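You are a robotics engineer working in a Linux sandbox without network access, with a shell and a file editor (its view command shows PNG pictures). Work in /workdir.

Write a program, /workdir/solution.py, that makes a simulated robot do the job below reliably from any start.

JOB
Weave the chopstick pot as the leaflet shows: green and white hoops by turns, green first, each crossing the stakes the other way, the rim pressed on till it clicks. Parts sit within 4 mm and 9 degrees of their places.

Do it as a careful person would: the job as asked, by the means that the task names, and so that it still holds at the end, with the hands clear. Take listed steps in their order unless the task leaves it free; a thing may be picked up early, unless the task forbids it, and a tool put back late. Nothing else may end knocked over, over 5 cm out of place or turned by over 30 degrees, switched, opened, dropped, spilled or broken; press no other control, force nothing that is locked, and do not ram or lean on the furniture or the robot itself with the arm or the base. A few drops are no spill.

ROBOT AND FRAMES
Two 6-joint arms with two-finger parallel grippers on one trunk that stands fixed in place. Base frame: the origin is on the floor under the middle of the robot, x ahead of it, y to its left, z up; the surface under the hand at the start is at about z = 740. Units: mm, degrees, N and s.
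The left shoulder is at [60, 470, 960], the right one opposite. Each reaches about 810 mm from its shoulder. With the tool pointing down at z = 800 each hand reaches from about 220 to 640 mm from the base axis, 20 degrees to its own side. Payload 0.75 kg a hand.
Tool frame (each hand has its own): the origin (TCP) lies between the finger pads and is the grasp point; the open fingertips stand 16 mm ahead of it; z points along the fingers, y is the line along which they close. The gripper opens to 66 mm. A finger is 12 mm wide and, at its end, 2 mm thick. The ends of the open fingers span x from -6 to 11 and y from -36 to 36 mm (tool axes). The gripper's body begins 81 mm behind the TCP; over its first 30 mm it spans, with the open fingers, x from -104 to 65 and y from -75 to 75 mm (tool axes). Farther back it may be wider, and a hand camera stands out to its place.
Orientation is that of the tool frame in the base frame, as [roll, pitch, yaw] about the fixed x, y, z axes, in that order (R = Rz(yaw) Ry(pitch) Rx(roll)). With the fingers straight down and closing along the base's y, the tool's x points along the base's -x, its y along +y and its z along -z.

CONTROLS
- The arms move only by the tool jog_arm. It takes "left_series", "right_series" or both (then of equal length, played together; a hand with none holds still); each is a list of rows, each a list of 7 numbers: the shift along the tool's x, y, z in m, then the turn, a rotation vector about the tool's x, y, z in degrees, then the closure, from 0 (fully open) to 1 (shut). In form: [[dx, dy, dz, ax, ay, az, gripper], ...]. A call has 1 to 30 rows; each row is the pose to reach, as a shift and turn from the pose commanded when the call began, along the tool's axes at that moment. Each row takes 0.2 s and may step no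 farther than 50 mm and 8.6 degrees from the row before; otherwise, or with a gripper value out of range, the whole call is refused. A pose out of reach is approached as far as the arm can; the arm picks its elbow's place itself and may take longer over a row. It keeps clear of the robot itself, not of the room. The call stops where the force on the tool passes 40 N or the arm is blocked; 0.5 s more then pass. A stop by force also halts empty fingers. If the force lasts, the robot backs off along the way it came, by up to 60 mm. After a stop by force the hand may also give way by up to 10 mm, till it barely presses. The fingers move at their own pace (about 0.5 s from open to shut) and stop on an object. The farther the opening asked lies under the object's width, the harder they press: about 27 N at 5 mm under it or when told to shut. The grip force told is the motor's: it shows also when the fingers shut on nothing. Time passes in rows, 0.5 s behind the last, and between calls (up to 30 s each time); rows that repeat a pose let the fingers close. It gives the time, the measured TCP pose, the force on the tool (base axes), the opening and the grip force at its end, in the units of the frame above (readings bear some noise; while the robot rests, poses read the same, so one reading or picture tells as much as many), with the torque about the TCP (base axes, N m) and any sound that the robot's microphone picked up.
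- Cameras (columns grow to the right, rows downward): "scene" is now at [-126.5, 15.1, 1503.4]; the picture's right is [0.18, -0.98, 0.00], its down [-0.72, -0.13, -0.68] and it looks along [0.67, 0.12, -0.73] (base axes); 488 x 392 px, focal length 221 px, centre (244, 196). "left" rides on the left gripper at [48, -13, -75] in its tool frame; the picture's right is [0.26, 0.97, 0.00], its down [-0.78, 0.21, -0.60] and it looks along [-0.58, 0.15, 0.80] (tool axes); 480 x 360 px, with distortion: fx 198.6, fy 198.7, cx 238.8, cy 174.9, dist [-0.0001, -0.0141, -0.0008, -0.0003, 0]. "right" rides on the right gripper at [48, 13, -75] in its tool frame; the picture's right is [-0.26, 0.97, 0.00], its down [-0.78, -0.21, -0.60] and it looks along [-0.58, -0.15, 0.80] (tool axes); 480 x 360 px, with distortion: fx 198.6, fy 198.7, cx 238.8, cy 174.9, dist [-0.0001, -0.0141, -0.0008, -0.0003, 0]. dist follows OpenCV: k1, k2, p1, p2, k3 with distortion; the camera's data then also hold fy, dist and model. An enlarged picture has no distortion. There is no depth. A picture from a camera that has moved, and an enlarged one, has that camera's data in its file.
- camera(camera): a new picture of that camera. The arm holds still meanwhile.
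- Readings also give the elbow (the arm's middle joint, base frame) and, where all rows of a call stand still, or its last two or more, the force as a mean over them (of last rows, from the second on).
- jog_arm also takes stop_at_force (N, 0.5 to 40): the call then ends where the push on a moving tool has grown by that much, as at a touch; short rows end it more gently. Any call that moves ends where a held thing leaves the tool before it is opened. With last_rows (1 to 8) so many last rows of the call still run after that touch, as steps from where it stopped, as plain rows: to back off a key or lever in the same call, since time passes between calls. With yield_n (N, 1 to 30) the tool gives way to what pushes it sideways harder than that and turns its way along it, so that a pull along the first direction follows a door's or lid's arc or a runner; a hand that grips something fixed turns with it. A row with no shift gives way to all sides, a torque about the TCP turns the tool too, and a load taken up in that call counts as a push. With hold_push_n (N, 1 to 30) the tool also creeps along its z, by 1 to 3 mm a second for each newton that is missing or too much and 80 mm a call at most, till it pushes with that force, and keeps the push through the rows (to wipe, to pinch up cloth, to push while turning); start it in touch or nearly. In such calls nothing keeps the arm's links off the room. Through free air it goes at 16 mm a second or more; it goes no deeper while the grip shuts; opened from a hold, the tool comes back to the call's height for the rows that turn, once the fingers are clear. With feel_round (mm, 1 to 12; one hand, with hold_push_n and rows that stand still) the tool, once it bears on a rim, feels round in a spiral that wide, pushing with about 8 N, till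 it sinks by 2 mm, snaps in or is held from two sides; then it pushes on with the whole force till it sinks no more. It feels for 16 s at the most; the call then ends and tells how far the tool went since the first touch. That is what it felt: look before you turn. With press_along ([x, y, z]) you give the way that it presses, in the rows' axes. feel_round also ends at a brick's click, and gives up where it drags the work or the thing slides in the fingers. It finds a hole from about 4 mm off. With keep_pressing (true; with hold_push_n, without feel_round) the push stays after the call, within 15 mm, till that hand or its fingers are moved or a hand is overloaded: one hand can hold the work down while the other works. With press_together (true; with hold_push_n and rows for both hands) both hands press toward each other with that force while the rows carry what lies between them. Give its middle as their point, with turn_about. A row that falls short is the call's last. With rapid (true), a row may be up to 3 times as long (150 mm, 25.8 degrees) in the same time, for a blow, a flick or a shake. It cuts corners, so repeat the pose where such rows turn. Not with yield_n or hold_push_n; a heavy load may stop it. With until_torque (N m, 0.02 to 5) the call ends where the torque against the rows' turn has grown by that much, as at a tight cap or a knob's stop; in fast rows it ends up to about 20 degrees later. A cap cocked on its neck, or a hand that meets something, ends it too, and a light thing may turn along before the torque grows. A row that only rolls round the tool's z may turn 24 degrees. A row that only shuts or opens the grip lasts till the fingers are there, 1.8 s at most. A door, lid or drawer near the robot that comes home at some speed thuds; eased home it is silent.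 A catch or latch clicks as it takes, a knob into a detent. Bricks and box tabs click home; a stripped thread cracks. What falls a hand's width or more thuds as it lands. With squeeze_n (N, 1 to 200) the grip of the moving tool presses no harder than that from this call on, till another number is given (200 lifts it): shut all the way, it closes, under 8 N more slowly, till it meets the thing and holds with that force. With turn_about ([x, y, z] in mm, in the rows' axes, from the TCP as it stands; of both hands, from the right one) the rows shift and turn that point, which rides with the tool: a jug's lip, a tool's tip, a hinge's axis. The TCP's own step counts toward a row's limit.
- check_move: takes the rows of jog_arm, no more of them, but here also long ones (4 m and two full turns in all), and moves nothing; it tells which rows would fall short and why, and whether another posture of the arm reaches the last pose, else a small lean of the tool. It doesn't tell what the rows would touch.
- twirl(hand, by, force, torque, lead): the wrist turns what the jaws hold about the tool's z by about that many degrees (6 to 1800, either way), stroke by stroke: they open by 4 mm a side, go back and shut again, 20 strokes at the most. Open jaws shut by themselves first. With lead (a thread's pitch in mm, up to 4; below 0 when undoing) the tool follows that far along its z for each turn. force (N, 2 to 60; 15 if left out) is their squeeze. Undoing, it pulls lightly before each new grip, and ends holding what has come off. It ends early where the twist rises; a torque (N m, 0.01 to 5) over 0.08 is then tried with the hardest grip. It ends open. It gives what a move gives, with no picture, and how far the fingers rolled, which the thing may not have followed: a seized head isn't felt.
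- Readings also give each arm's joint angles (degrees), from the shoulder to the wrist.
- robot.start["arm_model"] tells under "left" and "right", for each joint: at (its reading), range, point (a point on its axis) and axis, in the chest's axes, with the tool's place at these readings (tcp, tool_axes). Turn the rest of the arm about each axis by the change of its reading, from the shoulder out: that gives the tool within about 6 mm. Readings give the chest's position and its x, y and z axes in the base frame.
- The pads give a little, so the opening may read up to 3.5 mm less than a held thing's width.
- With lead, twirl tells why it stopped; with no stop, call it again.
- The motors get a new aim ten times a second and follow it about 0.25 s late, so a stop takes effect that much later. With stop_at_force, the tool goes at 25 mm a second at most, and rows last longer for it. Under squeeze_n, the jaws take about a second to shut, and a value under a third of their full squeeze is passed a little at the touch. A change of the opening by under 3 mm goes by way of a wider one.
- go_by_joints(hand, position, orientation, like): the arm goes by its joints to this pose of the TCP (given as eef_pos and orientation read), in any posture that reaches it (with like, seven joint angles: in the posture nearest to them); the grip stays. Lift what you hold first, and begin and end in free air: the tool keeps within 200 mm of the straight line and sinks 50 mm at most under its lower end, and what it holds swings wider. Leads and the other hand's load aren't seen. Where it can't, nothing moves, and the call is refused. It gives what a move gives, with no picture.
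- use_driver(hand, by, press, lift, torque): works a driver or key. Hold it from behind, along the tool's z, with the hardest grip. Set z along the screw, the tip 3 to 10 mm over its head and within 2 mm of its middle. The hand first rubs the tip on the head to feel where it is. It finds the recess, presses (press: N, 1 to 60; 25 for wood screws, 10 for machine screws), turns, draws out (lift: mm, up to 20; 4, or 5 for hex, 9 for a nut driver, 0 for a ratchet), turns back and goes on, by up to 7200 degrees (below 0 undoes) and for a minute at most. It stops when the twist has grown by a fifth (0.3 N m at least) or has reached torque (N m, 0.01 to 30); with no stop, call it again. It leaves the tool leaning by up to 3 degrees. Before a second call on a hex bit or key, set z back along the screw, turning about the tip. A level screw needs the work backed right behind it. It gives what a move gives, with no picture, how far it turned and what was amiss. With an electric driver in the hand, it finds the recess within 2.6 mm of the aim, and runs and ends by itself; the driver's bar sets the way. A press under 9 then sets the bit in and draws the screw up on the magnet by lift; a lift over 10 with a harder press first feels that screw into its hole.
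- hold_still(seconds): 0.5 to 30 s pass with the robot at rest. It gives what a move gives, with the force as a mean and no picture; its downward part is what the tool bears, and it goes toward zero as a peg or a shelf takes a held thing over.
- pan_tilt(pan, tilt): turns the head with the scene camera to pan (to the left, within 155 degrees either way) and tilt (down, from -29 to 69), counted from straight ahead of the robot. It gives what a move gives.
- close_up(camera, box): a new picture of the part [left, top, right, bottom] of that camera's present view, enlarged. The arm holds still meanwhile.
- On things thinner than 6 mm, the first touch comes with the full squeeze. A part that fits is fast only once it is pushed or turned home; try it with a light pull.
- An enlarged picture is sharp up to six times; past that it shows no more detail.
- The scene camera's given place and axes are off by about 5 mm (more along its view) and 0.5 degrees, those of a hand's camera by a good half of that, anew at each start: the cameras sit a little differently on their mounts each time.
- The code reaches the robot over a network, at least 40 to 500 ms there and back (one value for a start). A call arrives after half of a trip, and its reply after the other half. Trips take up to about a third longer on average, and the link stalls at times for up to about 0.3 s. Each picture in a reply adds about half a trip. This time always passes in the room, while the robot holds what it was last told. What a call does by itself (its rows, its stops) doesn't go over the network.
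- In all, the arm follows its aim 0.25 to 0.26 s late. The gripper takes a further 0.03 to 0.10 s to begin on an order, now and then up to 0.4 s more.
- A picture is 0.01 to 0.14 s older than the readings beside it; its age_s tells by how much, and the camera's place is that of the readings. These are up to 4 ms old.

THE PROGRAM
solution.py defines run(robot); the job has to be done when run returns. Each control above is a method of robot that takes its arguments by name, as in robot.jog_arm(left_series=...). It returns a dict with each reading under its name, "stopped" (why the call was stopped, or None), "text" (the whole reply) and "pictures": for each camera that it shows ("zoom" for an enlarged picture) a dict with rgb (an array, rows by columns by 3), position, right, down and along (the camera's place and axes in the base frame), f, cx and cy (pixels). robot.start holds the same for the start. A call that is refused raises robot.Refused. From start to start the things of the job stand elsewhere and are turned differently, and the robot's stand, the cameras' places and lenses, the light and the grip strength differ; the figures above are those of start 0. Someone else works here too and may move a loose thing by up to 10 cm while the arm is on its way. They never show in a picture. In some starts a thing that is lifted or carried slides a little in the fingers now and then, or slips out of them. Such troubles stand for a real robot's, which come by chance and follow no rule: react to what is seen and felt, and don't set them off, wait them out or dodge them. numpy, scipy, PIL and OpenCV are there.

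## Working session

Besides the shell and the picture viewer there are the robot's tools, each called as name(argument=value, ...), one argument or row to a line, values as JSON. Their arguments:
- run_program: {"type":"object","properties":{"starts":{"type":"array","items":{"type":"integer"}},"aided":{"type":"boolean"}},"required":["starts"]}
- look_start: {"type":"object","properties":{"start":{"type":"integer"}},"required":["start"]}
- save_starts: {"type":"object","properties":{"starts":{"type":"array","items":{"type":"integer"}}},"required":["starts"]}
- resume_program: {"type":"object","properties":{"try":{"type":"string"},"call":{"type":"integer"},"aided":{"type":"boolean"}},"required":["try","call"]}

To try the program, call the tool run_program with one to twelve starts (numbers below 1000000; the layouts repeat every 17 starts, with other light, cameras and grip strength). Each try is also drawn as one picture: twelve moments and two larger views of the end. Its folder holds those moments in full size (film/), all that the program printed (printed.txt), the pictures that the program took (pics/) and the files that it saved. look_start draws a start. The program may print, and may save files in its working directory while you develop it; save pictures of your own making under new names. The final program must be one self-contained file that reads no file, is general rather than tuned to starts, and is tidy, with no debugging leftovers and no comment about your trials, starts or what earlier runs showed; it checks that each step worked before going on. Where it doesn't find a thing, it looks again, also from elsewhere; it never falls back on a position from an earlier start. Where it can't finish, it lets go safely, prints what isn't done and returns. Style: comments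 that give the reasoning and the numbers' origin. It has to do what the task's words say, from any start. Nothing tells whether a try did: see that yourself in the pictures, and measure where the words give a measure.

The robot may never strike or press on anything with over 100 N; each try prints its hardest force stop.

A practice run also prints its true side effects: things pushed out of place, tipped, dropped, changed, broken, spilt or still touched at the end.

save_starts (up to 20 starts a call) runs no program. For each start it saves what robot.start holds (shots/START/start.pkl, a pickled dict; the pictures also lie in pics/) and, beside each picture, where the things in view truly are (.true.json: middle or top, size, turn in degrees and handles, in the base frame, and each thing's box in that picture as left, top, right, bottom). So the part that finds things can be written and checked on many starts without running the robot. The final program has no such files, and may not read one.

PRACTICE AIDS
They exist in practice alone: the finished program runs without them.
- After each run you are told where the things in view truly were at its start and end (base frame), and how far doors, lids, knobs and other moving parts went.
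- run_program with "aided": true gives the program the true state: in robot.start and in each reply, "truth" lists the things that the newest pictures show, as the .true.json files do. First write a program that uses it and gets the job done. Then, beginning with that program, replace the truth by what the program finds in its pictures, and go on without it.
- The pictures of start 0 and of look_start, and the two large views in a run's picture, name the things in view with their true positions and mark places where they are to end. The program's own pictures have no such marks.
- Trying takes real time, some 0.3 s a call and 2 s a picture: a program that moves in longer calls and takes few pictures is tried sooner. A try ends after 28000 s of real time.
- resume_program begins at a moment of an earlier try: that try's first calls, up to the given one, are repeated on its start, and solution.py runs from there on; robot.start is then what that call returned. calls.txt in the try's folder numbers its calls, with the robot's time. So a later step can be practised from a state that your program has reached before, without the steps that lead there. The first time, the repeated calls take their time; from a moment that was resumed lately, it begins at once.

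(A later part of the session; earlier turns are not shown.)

```bash
cd /workdir; ls; cat build.sh final.sh; wc -l src/*; cat /tmp/ed.py
```

```text
__pycache__
build.sh
dev
final.sh
pics
runs
shots
solution.py
src
start0
#!/bin/bash
# dev build; extra python lines as arguments
cd /workdir
( cat src/a_geom.py src/b_view.py src/c_arm.py src/d_parts.py dev/dbg.py dev/rec.py; grep -v '#F$' src/e_job.py; cat dev/tail.py; for l in "$@"; do echo "$l"; done ) > solution.py
python3 -m py_compile solution.py
#!/bin/bash
cd /workdir
python3 - "${1:-solution.py}" <<'PY'
import re,sys
parts=[open(f'src/{f}.py').read() for f in ('a_geom','b_view','c_arm','d_parts','e_job')]
parts=['\n'.join(l[:-4] if l.endswith('  #F') else l for l in p.split('\n') if not l.endswith('#D')).strip('\n') for p in parts]
s=open('src/head.txt').read()+'\n\n\n'.join(parts)+'\n'
s=re.sub(r'\n\n\n+( +\S)',r'\n\n\1',s)
open(sys.argv[1],'w').write(s)
PY
python3 -m py_compile "${1:-solution.py}" && python3 dev/undef.py "${1:-solution.py}" | grep -v "unused local"
grep -n "log(\|rec(\|note(\|#D\|#F\|checkpoint\|truth" "${1:-solution.py}"; wc -l "${1:-solution.py}"
  127 src/a_geom.py
  230 src/b_view.py
  345 src/c_arm.py
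  350 src/d_parts.py
  927 src/e_job.py
    7 src/head.txt
 1986 total
def sub(f,a,b,n=1):
    s=open(f).read(); assert s.count(a)>=1,(f,a); assert n!=1 or s.count(a)==1,(f,a,s.count(a)); open(f,'w').write(s.replace(a,b))
def between(f,a,b,new):
    s=open(f).read(); i=s.index(a); j=s.index(b,i) if b else len(s); open(f,'w').write(s[:i]+new+s[j:])
A='/workdir/src/c_arm.py'; B='/workdir/src/b_view.py'; D='/workdir/src/d_parts.py'; E='/workdir/src/e_job.py'; G='/workdir/src/a_geom.py'
```

```bash
cd /workdir; cat src/e_job.py | head -520
```

```text
# ---------------------------------------------------------------- the job

# The leaflet's order, after the stakes.
WEAVE = [Green, White] * 4 + [Rim]
# Middles of the pictures that cover the table within the arms' reach, each 230 mm to all sides.
SPOTS = {'left': [(480, 150), (280, 230), (430, 500), (260, 560), (600, 480), (600, 180), (430, 0),
                  (200, 200), (330, 60), (430, 340), (200, 400), (430, 620)],
         'right': [(430, -200), (260, -180), (600, -170), (430, -400), (260, -20), (260, -350), (600, -350)]}
# A wall stands to the left of the table, at this y or farther, and 120 mm or more beyond any part.
WALL = 600
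# With a stake hanging straight, the left arm works well up to this far from its shoulder.
NEAR_ENOUGH = 525
# With its hand upright, it lifts a stake out of the rack up to this far from there.
STAKE_REACH = 570


def cheapest(options, what):
    """The rest of the option (cost, ...) that costs least."""
    best = min(options, key=lambda option: option[0], default=(np.inf,))
    if best[0] == np.inf:
        raise Lost(f'no way to {what}')
    return best[1:]


class Job:
    """What is known of the table and the pot, and the steps that lead on from there.

    The left arm builds the pot. The right one brings it what lies out of its reach.
    """

    def __init__(self, robot):
        self.arms = self.left, self.right = Arm(robot, 'left'), Arm(robot, 'right')
        self.busy = self.left
        self.pot, self.rack, self.rings = Pot(), Rack(range(8)), []
        self.ready = self.surveyed = self.shaken = self.ferrying = self.done = False
        # The thing that has gone missing, the hand's pose that this step is after, and those that failed.
        self.sought, self.attempt, self.failed = None, None, []
        # Places that are surely on the table, the one that the foot is to be dragged to, and where the rack was slid from.
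        self.places = self.goal = self.home = None
        # How far a stake lands from where it was poised; learnt from every miss.
        self.drift = None
        # Where round the pot the last hoop was let go, till it is seen in its place; the hoops that never were.
        self.loose, self.unseen = None, []

    @property
    def things(self):
        return [thing for thing in (self.pot, self.rack, *self.rings) if thing.pose is not None]

    @property
    def progress(self):
        return len(self.pot.filled) + len(self.pot.rings)

    def step(self):
        holding, self.attempt = [arm for arm in self.arms if arm.held], None
        if self.shaken:
            self.busy.recover()
            self.shaken = False
        elif not self.ready:
            self.get_ready()
        elif self.sought:
            self.seek(self.sought)
        elif not self.surveyed:
            self.survey()
        elif holding:
            arm, = holding
            if isinstance(arm.held, Stake):
                self.plant()
            elif not self.ferrying:
                self.weave()
            else:
                self.lay_down(arm)
        elif self.loose is not None:
            self.settle()
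        elif not self.pot.filled and self.left.distance(self.pot.pose) > NEAR_ENOUGH:
            self.fetch_foot()
        elif len(self.pot.filled) < 8:
            self.take_stake()
        elif self.home is not None:
            self.return_rack()
        elif len(self.pot.rings) < len(WEAVE):
            self.take_next_ring()
        else:
            self.press_rim()

    def heed(self, trouble):
        """Sets the next steps on putting a trouble right."""
        self.shaken = True
        if isinstance(trouble, Lost):
            self.sought, self.surveyed = trouble.thing, self.surveyed and trouble.thing is not None
        if isinstance(trouble, Slip):
            arm = self.busy
            thing, T, arm.held = arm.held, arm.tool @ arm.hold, None
            if isinstance(thing, Stake):
                if apart(T, self.rack.pose @ self.rack.seat(thing.slot)) < 15:
                    self.rack.filled.add(thing.slot)
            elif apart(T, self.pot.pose) < 10 and not self.ferrying:
                self.count_on(thing)
            else:
                thing.pose, self.sought = thing.level(T), thing
                self.rings.append(thing)
        if self.attempt is not None:
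            self.failed.append(self.attempt)
        # A ring that is still in the fingers is laid down, and gripped anew.
        self.ferrying = True

    # ---- looking

    def use(self, arm, thing=None):
        """Clears the table for one arm, which takes up the errors with which it last saw a thing."""
        if self.busy is not arm:
            self.busy.park()
        self.busy = arm
        arm.errors = (thing.errors if thing else {}).get(arm.name, arm.base[0])

    def look(self, arm, points):
        view = arm.look(points)
        return view.behind(app(view.tool @ arm.hold, piece) for piece in arm.held.pieces()) if arm.held else view

    def place(self, arm, thing, view, seen, again=False):
        """Takes a sighting as a thing's pose, in the one of its like turns that is nearest to the old."""
        if thing.pose is not None:
            turn = heading((inv(seen.pose) @ thing.pose)[:3, 0])
            seen = seen._replace(pose=seen.pose @ spin(turn - wrap(turn, thing.period)))
        old = thing.pose  #D
        thing.pose = arm.calibrate(view, seen, thing.top, again)
        thing.errors[arm.name] = arm.errors
        log('    see', arm.name, thing.name, six(thing.pose), 'moved', old is not None and six(inv(old) @ seen.pose), round(seen.share, 2), arm.errors[:6])  #D

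    def see(self, arm, thing, again=False):
        """Measures a thing from where the hand is."""
        view = self.look(arm, thing.around(10))
        seen = thing.measure(view, thing.pose)
        rec('see', view, T=seen.pose, T0=thing.pose, thing=copy.deepcopy(thing), share=seen.share)  #D
        if not thing.sure(seen):
            view = self.look(arm, thing.around(55))
            seen = next(iter(thing.find(view, thing.pose, 40)), None)
            rec('refind', view, T=seen and seen.pose, T0=thing.pose, thing=copy.deepcopy(thing))  #D
            if seen is None:
                raise Lost(f'the {thing.name} is not where it was', thing)
        self.place(arm, thing, view, seen, again)
        view.pose = arm.camera(view.q, arm.errors)
        return view

    def confirm(self, measure, least):
        """Whether a part is seen in its place on the pot, from where the hand is or else from two other sides."""
        arm, pot = self.left, self.pot
        for turn in (None, 0, 50):
            if turn is not None:
                arm.set_jaws(66)
                arm.travel(arm.vantage(raised(pot.pose, 70), 240, turn, lean=-20))
            if measure(self.see(arm, pot)).share > least:
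                return True
        return False

    def see_held(self, arm):
        """Measures how the thing sits in the fingers. Returns whether it was seen there."""
        seen = arm.held.measure_held(arm, [app(self.pot.pose, solid) for solid in self.pot.cover()])
        log('    held', arm.held.name, six(inv(arm.hold) @ seen.pose), round(seen.share, 2), arm.opening)  #D
        if seen.share > .55:
            arm.hold = seen.pose
        return seen.share > .55

    def overlook(self, arm, xy):
        spot = level(xy, TABLE + 15)
        self.use(arm)
        arm.travel(arm.vantage(level((xy[0], min(xy[1], WALL - 140)), TABLE + 15), 420))
        view = self.look(arm, app(spot, circle(230, 0, 12)))
        rec('over', view, spot=spot, arm=arm.name)  #D
        return view, spot

    def get_ready(self):
        for arm in self.arms:
            arm.rise()
        self.study(self.right, White())
        rights = self.hoops_between(self.right)
        self.study(self.left, Pot())
        self.match_waists(self.hoops_between(self.left), rights)
        self.ready, self.sought = True, None

    def study(self, arm, thing):
        """Finds the arm's errors by seeing one thing with the hand turned three ways."""
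        mounted = False
        for xy in SPOTS[arm.name]:
            view, spot = self.overlook(arm, xy)
            if not mounted:
                mounted = arm.find_mount()
                view.pose = arm.camera(view.q, arm.errors)
            rims = Rim().find(view, spot, 230)
            found = [seen for seen in thing.find(view, spot, 230) if all(apart(seen.pose, rim.pose) > 50 for rim in rims)]
            if found and mounted:
                break
        else:
            raise Trouble(f'found no {thing.name}')
        thing.pose = thing.level(min(found, key=lambda seen: abs(arm.distance(seen.pose) - 430)).pose)
        for count, (turn, distance) in enumerate(((0, 300), (80, 260), (-80, 260), (0, 240))):
            # Aslant, because seen along its axis a ring looks the same whichever way it is tilted.
            arm.travel(arm.vantage(thing.pose, distance, turn, lean=-15))
            self.see(arm, thing, again=count > 0)
        arm.keep_errors()
        log('studied', arm.name, arm.errors, np.sqrt(np.diag(arm.doubt)))  #D

    def hoops_between(self, arm):
        """Where an arm sees the white hoops that lie midway between the two."""
        view, spot = self.overlook(arm, (360, -40))
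        return [arm.calibrate(view, seen, Hoop.top)[:2, 3] for seen in White().find(view, spot, 230)]

    def match_waists(self, lefts, rights):
        """Level things don't show an error at the waist, so the arms may place the same hoop 45 mm apart.

        The two errors (2 degrees or so) are set by least squares from the sightings (good to 8 mm).
        """
        known, told = np.eye(2) / 2 ** 2, np.zeros(2)
        for a, b in itertools.product(lefts, rights):
            if norm(a - b) < 55:
                slopes = np.stack([np.radians([[0, -1], [1, 0]]) @ (a - arm.shoulder[:2]) * arm.side for arm in self.arms], 1)
                known, told = known + slopes.T @ slopes / 8 ** 2, told + slopes.T @ (b - a) / 8 ** 2
                log('  pair', a, b - a)  #D
        log('waists', np.linalg.solve(known, told), len(lefts), len(rights))  #D
        for arm, turn in zip(self.arms, np.linalg.solve(known, told)):
            arm.base[0][0] += turn

    def missing(self, found):
        """The kinds of which fewer have been found than the pot still needs."""
        have = [type(thing) for thing in found + self.pot.rings + [arm.held for arm in self.arms]]
        return [kind for kind in (Pot, Rack, Rim, Green, White) if have.count(kind) < max(1, WEAVE.count(kind))]

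    def seek(self, thing):
        """Looks round a thing's old place from three sides; someone may have moved it by 100 mm."""
        arm = self.left if isinstance(thing, Holder) else min(self.arms, key=lambda arm: arm.distance(thing.pose))
        self.use(arm)
        if not arm.held:
            arm.set_jaws(66)
        for turn, distance in ((0, 360), (50, 420), (-50, 420)):
            arm.travel(arm.vantage(level((thing.pose[0, 3], min(thing.pose[1, 3], WALL - 170)), thing.top), distance, turn))
            view = self.look(arm, thing.around(125))
            found = [seen for seen in thing.find(view, thing.pose, 125)
                     if all(other.room(seen.pose[:2, 3]) > 10 for other in self.things if other is not thing)]
            rec('seek', view, T=found[0].pose if found else None, T0=thing.pose, thing=copy.deepcopy(thing))  #D
            if found:
                self.place(arm, thing, view, found[0])
                thing.pose, self.sought = thing.level(thing.pose), None
                return
        if thing is self.pot and len(thing.rings) == len(WEAVE):
            # It was sought by its rim, which may have come off.
            thing.rings.pop()
            self.surveyed = False
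        if isinstance(thing, Holder) and thing.filled:
            raise Lost(f'found no {thing.name}', thing)
        thing.pose = None
        raise Lost(f'the {thing.name} is nowhere near its old place')

    def survey(self):
        """Looks the table over, till everything is found."""
        found = [holder for holder in (self.pot, self.rack) if holder.pose is not None]
        spots = [(arm, xy) for arm in self.arms for xy in SPOTS[arm.name]]
        while spots and self.missing(found):
            # The white hoops and the rim mostly lie to the right, the rest to the left.
            side = self.left if {Pot, Rack, Green} & set(self.missing(found)) else self.right
            arm, xy = spots.pop(next((i for i, (arm, _) in enumerate(spots) if arm is side), 0))
            view, spot = self.overlook(arm, xy)
            for kind in self.missing(found):
                if arm is self.right and issubclass(kind, Holder):
                    continue
                for seen in {Pot: self.pot, Rack: self.rack}.get(kind, kind()).find(view, spot, 230):
                    # The rim comes first, as its edges can pass for a white hoop's.
                    if kind in self.missing(found) and all(other.room(seen.pose[:2, 3]) > 10 for other in found):
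                        thing = {Pot: self.pot, Rack: self.rack}.get(kind, kind())
                        self.place(arm, thing, view, seen)
                        thing.pose = thing.level(thing.pose)
                        found.append(thing)
        self.rings = [thing for thing in found if isinstance(thing, Ring)]
        if self.missing(found):
            raise Lost(f'found no {self.missing(found)[0].name}')
        if self.places is None:
            self.chart()
            # Seen from afar, the rack may have been placed some slots off.
            self.sought = self.rack
        self.surveyed = True

    def chart(self):
        """Whatever lies between the parts is table, and so is what their inner halves cover (20 mm)."""
        hull = cv2.convexHull(np.float32([thing.pose[:2, 3] for thing in self.things]))
        grid = itertools.product(range(150, 800, 15), range(-500, 800, 15))
        self.places = np.array([xy for xy in grid if cv2.pointPolygonTest(hull, xy, True) > -20], float)

    # ---- planning

    def solids(self, but=None):
        return np.vstack([thing.solid() for thing in self.things if thing is not but])

    def strain(self, arm, T, opening, solids, least=8, lift=35):
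        """How awkward a pose is: leaning, turned, stretched, near to things or tried in vain. Infinite if it can't be had."""
        if not (arm.reaches(T) and arm.reaches(raised(T, lift))):
            return np.inf
        room, q = clearance(T, opening, solids), arm.joints(T)
        if room < least or app(T, BODY)[:, 1].max() > max(WALL, self.places[:, 1].max() + 120):
            return np.inf
        # Within 30 mm and 14 degrees (a quarter in the axes) counts as the same pose.
        tried = sum(apart(T, X) < 30 and abs(T - X)[:3, :3].max() < .25 for X in self.failed)
        stretch = max(0, 45 - q[2]) / 3 + 2 * max(0, q[1] - 65)
        return 180 - tilt(T) + abs(q[5]) / 15 + stretch + max(0, 3 * least - room) * 16 / least + 40 * tried

    def best_grip(self, arm, ring, T, holds, leans):
        """(cost, tool on the ring, ring in the tool) for a ring at pose T."""
        solids = self.solids(but=ring)
        return min(((self.strain(arm, T @ G, ring.opening, solids) + risk + 4 * (hold[1, 3] * arm.side * ring.side < 0), G, hold)
                    for lean in leans for risk, G, hold in ring.grips(holds, lean)), key=lambda option: option[0])

    def weaving_grip(self, ring, T):
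        """Leaning by over 15 degrees, the camera would lose sight of the foot."""
        return self.best_grip(self.left, ring, T, ring.holds, (0, -8, 8, -15, 15))

    def best_place(self, arm, ring, hold):
        """(cost, pose) of a free place for a ring so held, where the left arm gets at it well."""
        others, solids = [thing for thing in self.things if thing is not ring], self.solids(but=ring)
        room = np.min([thing.room(self.places) for thing in others], 0) - ring.radius
        # The hand needs 135 mm from the middle of the pot to come down beside its stakes.
        site = self.pot.pose[:2, 3] if self.pot.filled else self.goal
        off_pot = norm(self.places - site)
        room = np.min([room, off_line(self.places, self.pot.pose[:2, 3], site) - Pot.radius - ring.radius,
                       self.rack.room(self.places, self.berth) - ring.radius], 0)
        far, own = (norm(self.places - some.shoulder[:2]) for some in (self.left, arm))
        # The right arm leaves 15 mm more, as it has not seen the things round the place itself.
        tight = np.maximum(0, 30 + 15 * (arm is self.right) - room) + np.maximum(0, 170 - off_pot) / 4
        costs = np.maximum(0, abs(far - 430) - 110) / 2 + tight + own / 100
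        costs[(room < 12) | (off_pot < 135) | (np.maximum(far, own) > 680) | (norm(self.places - ring.pose[:2, 3]) < 40)] = np.inf
        for i in np.argsort(costs)[:np.isfinite(costs).sum()]:
            T = level(self.places[i], ring.top)
            T = T @ spin(arm.bearing(T) - heading(hold[0, :2]))
            cost, T = min(((self.strain(arm, T @ spin(turn) @ inv(hold), ring.opening, solids), T @ spin(turn))
                           for turn in range(-120, 121, 20)), key=lambda option: option[0])
            if cost < np.inf:
                # If the left arm can't weave it from there, it must at least be able to bring it nearer.
                onward = self.weaving_grip(ring, T)[0]
                if onward == np.inf and arm is self.right:
                    onward = 60 + self.best_grip(self.left, ring, T, ring.holds + ring.other_holds, (-20, -30))[0]
                if onward < np.inf:
                    return costs[i] + cost + onward, T
        return np.inf, None

    def ferries(self, ring):
        """Ways to take a ring up and lay it down elsewhere; the more the hand leans, the farther it gets."""
        for arm, lean in itertools.product(self.arms, (0, -12, -22, -30)):
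            cost, G, hold = self.best_grip(arm, ring, ring.pose, ring.holds + ring.other_holds, [lean])
            if cost < np.inf:
                yield cost + self.best_place(arm, ring, hold)[0], self.take_ring, ring, arm, G, hold, True

    def approach(self, arm, thing, G, opening, height):
        """Looks at a thing from that high over the grip G. Returns whether the grip is still in reach.

        From afar, or by the other arm, a thing is placed a centimetre or two off; a plan may not survive that.
        """
        self.attempt = thing.pose @ G
        self.use(arm, thing)
        arm.set_jaws(opening)
        arm.travel(arm.within(raised(self.attempt, height)))
        self.see(arm, thing)
        return arm.reaches(thing.pose @ G, spare=4)

    # ---- dragging

    def drag_goals(self, thing):
        """(cost, goal, rings in the way) for drawing a thing straight toward the left arm, the best first.

        A goal that is still too far is only a first stage.
        """
        start, now, berth = thing.pose[:2, 3], self.left.distance(thing.pose), self.berth
        holders = [holder for holder in (self.pot, self.rack) if holder is not thing]
        rings = [ring for ring in self.rings if ring is not thing]
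        options = []
        for goal, distance in zip(self.places, norm(self.places - self.left.shoulder[:2])):
            path = np.linspace(start, goal, 16)
            # Beside the pot's stakes the hand needs 15 mm more.
            room = np.array([holder.room(path) - thing.radius for holder in holders])
            ends = all(end > 25 + 15 * (holder is self.pot) for holder, end in zip(holders, room[:, -1]))
            if 415 < distance < max(505, now - 50) and ends and all(room.min(1) > np.minimum(12, room[:, 0] - 1)):
                rooms = [ring.room(path) - thing.radius for ring in rings]
                blockers = [ring for ring, room in zip(rings, rooms) if room.min() < min(10, room[0] - 1) or room[-1] < 30]
                tight = sum(max(0, 50 - room[-1]) for room in rooms if room[-1] >= 30)
                if apart(self.rack.pose, berth) > 15:
                    # The hand that slides the rack stands out beyond it by 50 mm.
                    tight += 5 * max(0, 55 + thing.radius - min(self.rack.room(goal), self.rack.room(goal, berth)))
                short = (distance > 505) * (400 + 3 * (distance - 505))
                options.append((150 * len(blockers) + norm(goal - start) + 2 * tight + short, goal, blockers))
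        return sorted(options, key=lambda option: option[0])

    def plan_drag(self, thing, arm):
        """(cost, goal, the hand's pose on the thing, opening, rings in the way) for the best goal that the hand gets to."""
        solids = np.vstack([holder.solid() for holder in (self.pot, self.rack) if holder is not thing])
        start = thing.pose[:2, 3]
        # Pressing ahead of the middle, so that it trails and doesn't slew.
        hands = [(grip_at(level(start, thing.top, arm.bearing(thing.pose) + turn) @ pose([ahead, 0, 0]), 0, 0, lean)
                  @ pose(TIP - HEEL), opening)
                 for ahead, opening in thing.touches for turn in range(-60, 61, 20) for lean in range(0, -46, -5)]
        hands = [hand for hand in hands if self.strain(arm, *hand, solids) < np.inf]
        for _, goal, blockers in self.drag_goals(thing):
            shifts = [pose([*(goal - start) * t, 0]) for t in (1, .75, .5, .25, 0)]
            costs = [(max(self.strain(arm, shift @ T, opening, solids) for shift in shifts), goal, T, opening, blockers)
                     for T, opening in hands if arm.reaches(shifts[0] @ T)]
            best = min(costs, key=lambda option: option[0], default=(np.inf,))
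            if best[0] < np.inf:
                return best
        return np.inf, None, None, None, []

    def drag(self, thing, arm, goal, T, opening):
        """The fingertips press on a thing's top with 10 N and draw it along."""
        G = inv(thing.pose) @ T
        log('drag', thing.name, arm.name, thing.pose[:2, 3], goal, 'lean', 180 - tilt(T))  #D
        if not self.approach(arm, thing, G, opening, 35):
            return
        arm.move(raised(thing.pose @ G, 18), step=12)
        self.see(arm, thing)
        arm.touch(thing.pose @ G, 10)
        start, shift = arm.tool, np.r_[goal - thing.pose[:2, 3], 0]
        log('  touch', six(inv(thing.pose @ G) @ start), arm.force)  #D
        path = [arm.joints(arm.within(pose(shift * t) @ start)) for t in np.linspace(0, 1, int(norm(shift) / 8) + 2)[1:]]
        arm.follow([q + arm.load(10, q) for q in path], free=False)
        log('  dragged', six(inv(pose(shift) @ thing.pose @ G) @ arm.tool), arm.force)  #D
        old, thing.errors = thing.pose, {}
        thing.pose = thing.level(pose((arm.tool - start)[:3, 3]) @ old)
        arm.move(arm.within(raised(arm.tool, 35)), step=12, free=False)
        self.seek(thing)
        if apart(thing.pose, old) < norm(shift) / 3:
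            raise Trouble(f'the {thing.name} has not come along')

    def fetch_foot(self):
        """The foot is too wide to grip, so it is dragged, once the hoops are out of its way."""
        self.goal, T, opening, blockers = cheapest([self.plan_drag(self.pot, self.left)], 'bring the foot within reach')
        if blockers:
            return self.clear_away(blockers[0])
        self.drag(self.pot, self.left, self.goal, T, opening)

    def clear_away(self, ring):
        act, *details = cheapest(self.ferries(ring), f'move a {ring.name}')
        act(*details)

    @property
    def berth(self):
        """Where the rack has to go: along its length till its last stake is 20 mm within reach, and home when empty."""
        rack = self.rack
        if not rack.filled:
            return rack.pose if self.home is None else pose((self.home - rack.pose)[:3, 3]) @ rack.pose
        along, across, _ = app(inv(rack.pose), self.left.shoulder)
        over = abs(along) + rack.slots[-1][0, 3] - np.sqrt(max(0, (STAKE_REACH - 20) ** 2 - across ** 2))
        return rack.pose @ pose([np.sign(along) * max(0, over), 0, 0])

    def rack_grip(self):
        """(cost, grip) for sliding the rack. The nearer to its middle it is held, the less it slews."""
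        rack, berth = self.rack, self.berth
        others, own = self.solids(but=rack), app(inv(rack.pose), rack.solid())
        ends = [(T, np.vstack([others, app(T, own[own[:, 2] > 5])])) for T in (rack.pose, berth)]
        return min(((max(self.strain(self.left, T @ G, rack.opening, solids, least=5) for T, solids in ends)
                     + abs(G[0, 3]) / 10, G) for G in rack.grips), key=lambda option: option[0])

    def slide_rack(self):
        """Slides the rack over the table to its berth, once the hoops are out of its way."""
        arm, rack = self.left, self.rack
        blockers = [ring for ring in self.rings if rack.room(ring.pose[:2, 3], self.berth) - ring.radius < 0]
        if blockers:
            return self.clear_away(blockers[0])
        G, = cheapest([self.rack_grip()], 'grip the rack')
        log('slide', six(rack.pose), six(self.berth), six(G))  #D
        if not self.approach(arm, rack, G, rack.opening, 70):
            return
        arm.move(raised(rack.pose @ G, 28), step=15)
        self.see(arm, rack)
        old, goal = rack.level(rack.pose), rack.level(self.berth)
        self.home = old if self.home is None else self.home
        arm.trim(raised(old @ G, 24), near=2)
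        arm.move(old @ G, step=8)
        arm.grip(0)
        hold = inv(arm.tool) @ old
        log('  at', six(hold @ G), arm.opening, arm.force); rec('slide', arm.look(rack.around(20)))  #D
        if arm.opening > rack.least_opening:
            arm.move(goal @ inv(hold), step=7, free=False)
        log('  slid', six(inv(goal) @ arm.tool @ hold), arm.opening, arm.force); rec('slide', arm.look(rack.around(60)))  #D
        rack.pose = rack.level(arm.tool @ hold)
        arm.grip(rack.opening)
        arm.move(arm.within(raised(arm.tool, 35)), step=12, free=False)
        self.seek(rack)
        if apart(rack.pose, goal) > 20:
            raise Trouble('the rack has not come along')

    def return_rack(self):
        """It counts as home within 15 mm; two sightings of the same place differ by up to 10."""
        if apart(self.rack.pose, self.home) > 15:
            self.slide_rack()
        else:
            self.home = None

    # ---- the stakes

    def best_slot(self, hold):
        """(cost, slot, turn) for a stake so held. Far slots come first, so no stake stands in the way in."""
        arm, pot, solids = self.left, self.pot, self.solids()
        options = []
        for k, turn in itertools.product(set(range(8)) - pot.filled, (0, 180)):
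            T = pot.pose @ pot.seat(k) @ spin(turn) @ inv(hold)
            # A stake between the camera and the slot hides it.
            camera, mouth = (T @ self.left.mount)[:2, 3], (pot.pose @ pot.slots[k])[:2, 3]
            hidden = sum(off_line((pot.pose @ pot.slots[j])[:2, 3], mouth, camera) < 9 for j in pot.filled)
            cost = self.strain(arm, T, Stake.opening, solids, least=1.5, lift=45) + 15 * hidden
            options.append((cost - arm.distance(pot.pose @ pot.slots[k]), k, turn))
        return min(options)

    def see_top(self, arm, T):
        view = arm.look(app(T, np.vstack([box(14, 14, 5), box(14, 14, -35)])))
        seen = Stake.measure_top(view, T); rec('top', view, T=seen.pose, kind='Stake', share=seen.share); log('    top', six(inv(T) @ seen.pose), round(seen.share, 2))  #D
        return Stake.measure_top(view, T)

    def take_stake(self):
        """The nearest comes first, so no stake stands in the way out."""
        arm, rack, solids = self.left, self.rack, self.solids(but=self.rack)
        if not rack.filled:
            raise Trouble('no stake is left in the rack')
        k = min(rack.filled, key=lambda k: arm.distance(rack.pose @ rack.seat(k)))
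        cost, G = min(((self.strain(arm, rack.pose @ rack.seat(k) @ G, Stake.opening, solids) + self.best_slot(inv(G))[0], G)
                       for G in Stake.grips), key=lambda option: option[0])
        # A hand that leans by over 10 degrees tends to jam the stake in its slot, so the rack had better come nearer.
        if (cost == np.inf or tilt(G) < 170) and apart(rack.pose, self.berth) > 15 and self.rack_grip()[0] < np.inf:
```

```bash
cd /workdir; sed -n 520,930p src/e_job.py
```

```text
        if (cost == np.inf or tilt(G) < 170) and apart(rack.pose, self.berth) > 15 and self.rack_grip()[0] < np.inf:
            return self.slide_rack()
        cheapest([(cost,)], 'grip a stake')
        self.attempt = rack.pose @ rack.seat(k) @ G
        log('take stake', k, 'lean', 180 - tilt(G), 10, arm.joints(self.attempt))  #D
        self.use(arm, rack)
        arm.set_jaws(66)
        arm.travel(arm.within(raised(self.attempt, 45)))
        self.see(arm, rack)
        top = rack.pose @ rack.seat(k)
        seen = self.see_top(arm, top)
        # Against another stake it doesn't show, but the open jaws allow for its sway.
        if seen.share > .6:
            top[:3, 3] += np.clip(seen.pose - top, -5, 5)[:3, 3]
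        T = top @ G
        arm.set_jaws(Stake.opening)
        arm.move(raised(T, 28), step=15)
        arm.trim(raised(T, 28))
        arm.move(T, step=10)
        hold = inv(arm.tool) @ top
        log('  at', six(G @ hold))  #D
        arm.grip(0)
        if arm.opening < Stake.least_opening:
            arm.grip(Stake.opening)
            raise Lost('the fingers missed the stake', rack)
        # The pads centre it and square it.
        arm.held, arm.hold, arm.release = Stake(k), pose((hold - inv(G))[:3, 3] * [1, 0, 1]) @ inv(G), Stake.opening
        rack.filled.remove(k)
        arm.move(raised(T, 35), step=10, free=False)
        log('  lifted', arm.opening)  #D
        self.check_grip(arm)

    def poise(self, goal, point, near, height, see_pot):
        """Hovers so that a point of the held thing will land within near of where goal() has it.

        The gears have play that the readings don't show, so only a picture after the last move counts.
        Returns where it will land.
        """
        arm = self.left
        for count in range(8):
            arm.trim(goal(), point, near, height)
            see_pot()
            aside, above = arm.miss(goal(), point)
            log('     poised', aside, above)  #D
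            if norm(aside) < (1.2 + .1 * count) * near and abs(above - height) < 3:
                return aside
        raise Trouble(f'the {arm.held.name} cannot be brought over its place')

    def plant(self):
        """Sets the held stake into a slot, which takes it from 1.1 mm off at most.

        The stake bends rather than slides, so after a miss it is lifted and aimed anew.
        """
        arm, pot = self.left, self.pot
        cost, k, turn = self.best_slot(arm.hold)
        cheapest([(cost,)], 'reach a slot')
        log('plant', k, turn)  #D
        if self.drift is None:
            # The arm gives outward as it sinks.
            self.drift = -.8 * way(arm.bearing(pot.pose))[:2]

        def goal(height, aside=(0, 0)):
            """The tool's pose with the stake's end that high over the slot's mouth."""
            return pose([*aside, 0]) @ pot.pose @ pot.slots[k] @ level((0, 0), Stake.length + height, turn) @ inv(arm.hold)

        def end():
            return app(arm.tool @ arm.hold, Stake.end) - (pot.pose @ pot.slots[k])[:3, 3]

        self.attempt = goal(-pot.depth)
        self.use(arm, pot)
        arm.travel(arm.within(raised(goal(0), arm.cruise - goal(0)[2, 3])))
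        self.check_grip(arm)
        self.see(arm, pot)
        arm.travel(goal(14))
        self.see_held(arm)
        self.see(arm, pot)
        for _ in range(8):
            point = app(arm.hold, Stake.end)
            aimed = self.poise(lambda: goal(0, -self.drift), point, .7, 7, lambda: self.see(arm, pot)) - self.drift
            # The foot's top stops it at 0; the bevel of the mouth holds it at -2, till it is pushed harder.
            for depth in (8, 12):
                arm.sink(point, end()[2] + depth)
                self.see(arm, pot)
                log('   sunk', end(), 'aimed', aimed, 'drift', self.drift, arm.force)  #D
                if not -3.5 < end()[2] < -1.3:
                    break
            if end()[2] < -3:
                arm.move(goal(2 - pot.depth), step=5, free=False)
                log('   in', end(), arm.force)  #D
                if end()[2] < -10:
                    break
            if self.see_held(arm):
                # The end lies where the camera's ray through it meets the top of the foot.
                ray = app(arm.tool @ arm.hold, Stake.end) - (arm.tool @ arm.mount)[:3, 3]
                landed = (end() - ray * end()[2] / ray[2])[:2]
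                self.drift += .5 * np.clip(landed - aimed - self.drift, -3, 3)
                log('   blocked', end(), 'landed', landed)  #D
            arm.move(goal(12), step=8, free=False)
            self.check_grip(arm)
            self.see_held(arm)
        else:
            raise Trouble('the stake does not find its slot')
        for force in (10, 18):
            arm.press(force)
            log('   pressed', force, end(), arm.force)  #D
        if end()[2] > -15:
            raise Trouble('the stake does not go home')
        self.let_go(arm)
        pot.filled.add(k)
        if not self.confirm(lambda view: self.see_top(arm, pot.pose @ pot.seat(k)), .5):
            pot.filled.remove(k)
            raise Trouble('the stake does not stand in its slot')

    def check_grip(self, arm):
        if arm.opening < arm.held.least_opening:
            raise Slip(f'the {arm.held.name} is not in the fingers')

    def let_go(self, arm):
        arm.held = None
        arm.grip(arm.release)
        arm.move(arm.within(raised(arm.tool, 40)), step=12, free=False)

    # ---- the rings

    def take_next_ring(self):
        """Takes the handiest one; if even that is awkward (a cost over 50), it may first be brought nearer."""
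        rings = [ring for ring in self.rings if type(ring) is WEAVE[len(self.pot.rings)]]
        options = []
        for ring in rings:
            cost, G, hold = self.weaving_grip(ring, ring.pose)
            options.append((cost, self.take_ring, ring, self.left, G, hold, False))
        if min(option[0] for option in options) > 50:
            ring = min(rings, key=lambda ring: self.left.distance(ring.pose))
            options += self.ferries(ring)
            # The rim's wall is wide enough to press on; dragging it counts as much as a plain ferry.
            for arm in self.arms if isinstance(ring, Rim) else ():
                cost, goal, T, opening, _ = self.plan_drag(ring, arm)
                options.append((cost + 60, self.drag, ring, arm, goal, T, opening))
        log('  options', [round(option[0], 0) for option in options])  #D
        act, *details = cheapest(options, f'take a {rings[0].name}')
        act(*details)

    def take_ring(self, ring, arm, G, hold, ferrying):
        log('take', ring.name, arm.name, ferrying, 'lean', 180 - tilt(G), arm.joints(ring.pose @ G))  #D
        if not self.approach(arm, ring, G, ring.opening, 70):
            return
        arm.move(raised(ring.pose @ G, ring.bite + 11), step=20)
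        self.see(arm, ring)
        T = ring.pose @ G
        arm.trim(raised(T, ring.bite + 8))
        # Stretched out, the arm may stop 3 mm short; by the second time it has learnt that.
        for _ in range(3):
            arm.move(T, step=8)
            log('  at', six(inv(arm.tool) @ T))  #D
            if arm.miss(T, TIP)[1] < 1.5:
                break
            arm.move(raised(T, 10), step=8)
        # The pads centre it along their closing axis.
        arm.hold, arm.release = pose((inv(arm.tool) @ T)[:3, 3] * [1, 0, 1]) @ hold, ring.wall + 8
        arm.grip(0)
        arm.held, self.ferrying = ring, ferrying
        self.rings.remove(ring)
        arm.move(arm.within(raised(T, 45)), step=15, free=False)
        self.check_grip(arm)
        if not self.see_held(arm):
            if ring.find(arm.look(ring.around(45)), ring.pose, 30):
                raise Slip(f'the fingers missed the {ring.name}')
            self.check_ring(arm)

    def check_ring(self, arm):
        """A ring that isn't seen may yet hang askew in the fingers, so they open only at the table."""
        self.check_grip(arm)
        if not self.see_held(arm):
            raise Trouble(f'the {arm.held.name} is not seen in the fingers')

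    def lay_down(self, arm):
        ring = arm.held
        place, = cheapest([self.best_place(arm, ring, arm.hold)], f'lay the {ring.name} down')
        log('lay down', six(place))  #D
        T = place @ inv(arm.hold)
        self.use(arm)
        arm.travel(arm.within(raised(T, 80)))
        arm.move(raised(T, 10), step=20)
        arm.move(T, step=5, free=False)
        log('  down', six(inv(T) @ arm.tool), arm.force)  #D
        ring.pose, ring.errors = level((arm.tool @ arm.hold)[:2, 3], ring.top, heading(place[:3, 0])), {}
        self.rings.append(ring)
        self.let_go(arm)
        self.see(arm, ring)

    def weave(self):
        """Threads the held ring over the tips of the stakes, which take it from 2.4 mm off at most."""
        arm, pot, ring = self.left, self.pot, self.left.held
        n, solids = len(pot.rings), self.solids(but=pot)

        def goal(gap, turn):
            return pot.pose @ level((0, 0), pot.tips + ring.height + gap, turn) @ inv(arm.hold)

        def gaps():
            """Heights over the tips all round the ring's lower edge."""
            return app(inv(pot.pose) @ arm.tool @ arm.hold, circle(38, -ring.height, 8))[:, 2] - pot.tips

        def see_pot():
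            if isinstance(ring, Hoop):
                self.see(arm, pot)
            else:
                pot.pose = pot.measure_past_rim(self.look(arm, pot.around(10)), in_full).pose

        def offset():  #D
            return six(inv(goal(0, turn) @ arm.hold) @ arm.tool @ arm.hold)  #D

        arm.heard = ''
        turn, = cheapest([(self.strain(arm, goal(0, turn), arm.release, solids, lift=25), turn)
                          for turn in range(45 * n, 45 * n + 360, max(ring.period, 30))], 'reach the pot')
        self.attempt = goal(0, turn)
        log('weave', n, ring.name, turn, arm.joints(goal(0, turn)), 'side', arm.hold[:3, 3])  #D
        self.use(arm, pot)
        for _ in range(4):
            # To see the pot in full, the rim is held 85 mm to its side.
            aside = pose([0, 85 * np.sign(arm.hold[1, 3]) * isinstance(ring, Rim), 0])
            arm.travel(arm.within(goal(ring.hover + 21, turn) @ aside))
            self.see(arm, pot)
            in_full = pot.pose
            arm.move(goal(ring.hover + 7, turn), step=8 if isinstance(ring, Hoop) else 15, free=False)
            self.check_ring(arm)
            see_pot()
            point = app(arm.hold, [0, 0, -ring.height])
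            self.poise(lambda: goal(0, turn), point, .8, ring.hover, see_pot)
            log('   poised', offset())  #D
            for depth in (5, 8):
                arm.sink(point, gaps().mean() + depth)
                log('   down', offset(), arm.force)  #D
                if isinstance(ring, Hoop):
                    see_pot()
                seen = self.see_held(arm)
                log('   seen', offset(), gaps().min(), gaps().max())  #D
                # A tip in the way stops the hand, or tilts the ring in the fingers.
                if not seen or gaps().max() < -2.5 or np.ptp(gaps()) > 3.5:
                    break
            if seen and gaps().max() < -2.5 and np.ptp(gaps()) < 4.5:
                break
            arm.move(goal(ring.hover + 7, turn), step=8, free=False)
        else:
            raise Trouble(f'the {ring.name} does not go over the stakes')
        if isinstance(ring, Hoop):
            arm.sink(point, max(3, gaps().mean() + 12))
        log('   deep', offset(), arm.force)  #D
        self.count_on(ring)
        self.let_go(arm)

    def count_on(self, ring):
        self.pot.rings.append(ring)
        if isinstance(ring, Hoop):
            self.loose = heading(app(inv(self.pot.pose) @ self.left.tool, TIP))

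    def settle(self):
        """A hoop slides down to its place by itself. If it has jammed askew, it is tamped, first where it was held."""
        pot, gap = self.pot, 22.5 + self.loose - self.loose % 45
        self.use(self.left, pot)
        for turn in (None, 0, 90, -90, 180):
            if turn is not None:
                self.tamp(gap + turn)
            # In its place two thirds of its outline are found, or more; askew, a half at most.
            if self.confirm(pot.measure_hoop, .6):
                self.loose = None
                return
        ring, self.loose = pot.rings[-1], None
        ring.pose = pot.pose
        try:
            self.seek(ring)
            self.rings.append(pot.rings.pop())
        except Lost:
            # It hasn't fallen off, so the next ring may yet bring it down.
            self.unseen.append(len(pot.rings))

    def tamp(self, gap):
        """Lowers the shut fingertips between two stakes. They fit in there by 15 mm, and stop short of a hoop in its place."""
        arm, pot = self.left, self.pot
        hold = spin(gap) @ pose([38, 0, max(pot.tips - 15, pot.last_place[2, 3] + 2)])
        G = min((grip_at(hold, 0, turn, 0) for turn in (0, 180)), key=lambda G: abs(arm.joints(pot.pose @ G)[5]))
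        log('tamp', gap, arm.joints(pot.pose @ G))  #D
        if arm.reaches(raised(pot.pose @ G, 45)):
            arm.set_jaws(0)
            arm.travel(raised(pot.pose @ G, 45))
            self.see(arm, pot)
            arm.move(raised(pot.pose @ G, 28), step=12)
            arm.trim(raised(pot.pose @ G, 28))
            arm.move(pot.pose @ G, step=5, free=False)
            log('  tamped', six(inv(pot.pose @ G) @ arm.tool), arm.force)  #D
            arm.move(raised(pot.pose @ G, 45), step=12, free=False)

    def press_rim(self):
        """Presses across the rim with the open fingertips, in the middle and to either side, harder by steps, till it clicks."""
        arm, pot = self.left, self.pot
        self.use(arm, pot)
        # Till it clicks it sits 3 mm above its place.
        top = upright(raised(pot.pose @ pot.last_place, 3))

        def hand(ahead):
            touch = level(top[:2, 3], top[2, 3], arm.bearing(top)) @ pose([ahead, 0, 0])
            poses = [grip_at(touch, 0, 0, lean) for lean in range(0, -31, -5)]
            return next((T for T in poses if arm.reaches(raised(T, 25))), poses[-1])

        arm.set_jaws(66)
        arm.travel(raised(hand(0), 25))
        top = self.see_rim(top)
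        for force, ahead in itertools.product((10, 16, 22), (0, 12, -12)):
            if self.clicked:
                break
            arm.touch(hand(ahead), force)
            log('  press', force, ahead, six(inv(hand(ahead)) @ arm.tool), arm.force, arm.heard[-20:])  #D
            arm.move(raised(hand(ahead), 25), step=8, free=False)
            top = self.see_rim(top)
        if not self.clicked:
            self.lift_rim(top)
            raise Trouble('the rim has not clicked')
        for turn in (0, 60):  #D
            arm.travel(arm.vantage(pot.pose @ pose([0, 0, 70]), 260, turn, lean=-35))  #D
            rec('woven', arm.look(pot.around(20)), thing=copy.deepcopy(pot))  #D
        self.done = True

    def see_rim(self, top):
        view = self.left.look(app(top, circle(55, 0)))
        seen = self.pot.rings[-1].measure(view, upright(top))
        rec('rim', view, T=seen.pose, kind='Rim', share=seen.share); log('  rim', six(inv(upright(top)) @ seen.pose), seen.share)  #D
        if seen.share < .5 or tilt(seen.pose) > 12:
            raise Lost('the rim is not where it was', self.pot)
        return seen.pose @ spin(heading((inv(seen.pose) @ top)[:3, 0]))

    def lift_rim(self, top):
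        """A rim that won't click may have a tip beside its groove, so it is set on anew.

        The fingers take it midway between two stakes, so that they can't catch such a tip.
        """
        arm, rim, solids = self.left, self.pot.rings[-1], self.solids(but=self.pot)
        G, = cheapest([(self.strain(arm, top @ G, rim.opening, solids) + risk, G)
                       for lean in (0, -8) for risk, G, _ in rim.grips(rim.holds[1::2], lean)], 'grip the rim')
        log('lift rim', arm.joints(top @ G), inv(G)[:3, 3])  #D
        arm.set_jaws(rim.opening)
        arm.travel(raised(top @ G, 35))
        T = self.see_rim(top) @ G
        arm.trim(raised(T, rim.bite + 8))
        arm.move(T, step=5, free=False)
        log('  at', six(inv(arm.tool) @ T))  #D
        arm.grip(0)
        arm.held, arm.hold, arm.release, self.ferrying = self.pot.rings.pop(), inv(G), rim.wall + 8, False
        arm.move(raised(T, 35), step=8, free=False)
        self.check_ring(arm)

    @property
    def clicked(self):
        return any(sound in self.left.heard for sound in ('click', 'snap'))

    # ---- the end

    def put_down(self, arm):
        """Frees the hand at the table, on the place with the most room that the arm reaches."""
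        room = np.min([thing.room(self.places) for thing in self.things], 0)
        height = Stake.length if isinstance(arm.held, Stake) else arm.held.height
        for xy in self.places[np.argsort(-room)]:
            T = level(xy, TABLE + height)
            T = T @ spin(arm.bearing(T) - heading(arm.hold[0, :2])) @ inv(arm.hold)
            if arm.reaches(T):
                arm.travel(raised(T, 15))
                arm.move(T, step=5, free=False)
                return self.let_go(arm)

    def finish(self):
        self.busy.recover()
        for arm in self.arms:
            if arm.held:
                self.use(arm)
                self.put_down(arm)
        self.busy.park()

    def report(self):
        doubts = ''.join(f' Hoop {n} was not seen in its place.' for n in self.unseen)
        if self.home is not None:
            doubts += ' The rack is not back in its place.'
        if self.done:
            return 'The pot is woven, and its rim has clicked.' + doubts
        stakes, hoops = 8 - len(self.pot.filled), max(0, 8 - len(self.pot.rings))
        return f'Not done: {stakes} stakes and {hoops} hoops are missing, and the rim is not pressed on.' + doubts


def run(robot):
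    job = Job(robot)  #F
    job = make(robot)  #D
    # The most parts that have been on the pot; the steps taken since then, and those that failed.
    most = steps = troubles = 0
    while not job.done and steps < 60 and troubles < 8:
        try:
            checkpoint(job)  #D
            job.step()
        except (Trouble, robot.Refused) as trouble:
            log('TROUBLE', trouble)  #D
            print(f'Trying again: {trouble}.')
            job.heed(trouble)
            troubles += 1
        steps += 1
        if job.progress > most:
            most, job.failed = job.progress, []
            steps = troubles = 0
    try:
        job.finish()
    except (Trouble, robot.Refused) as trouble:
        print(f'The hands are not clear: {trouble}.')
    print(job.report())
```

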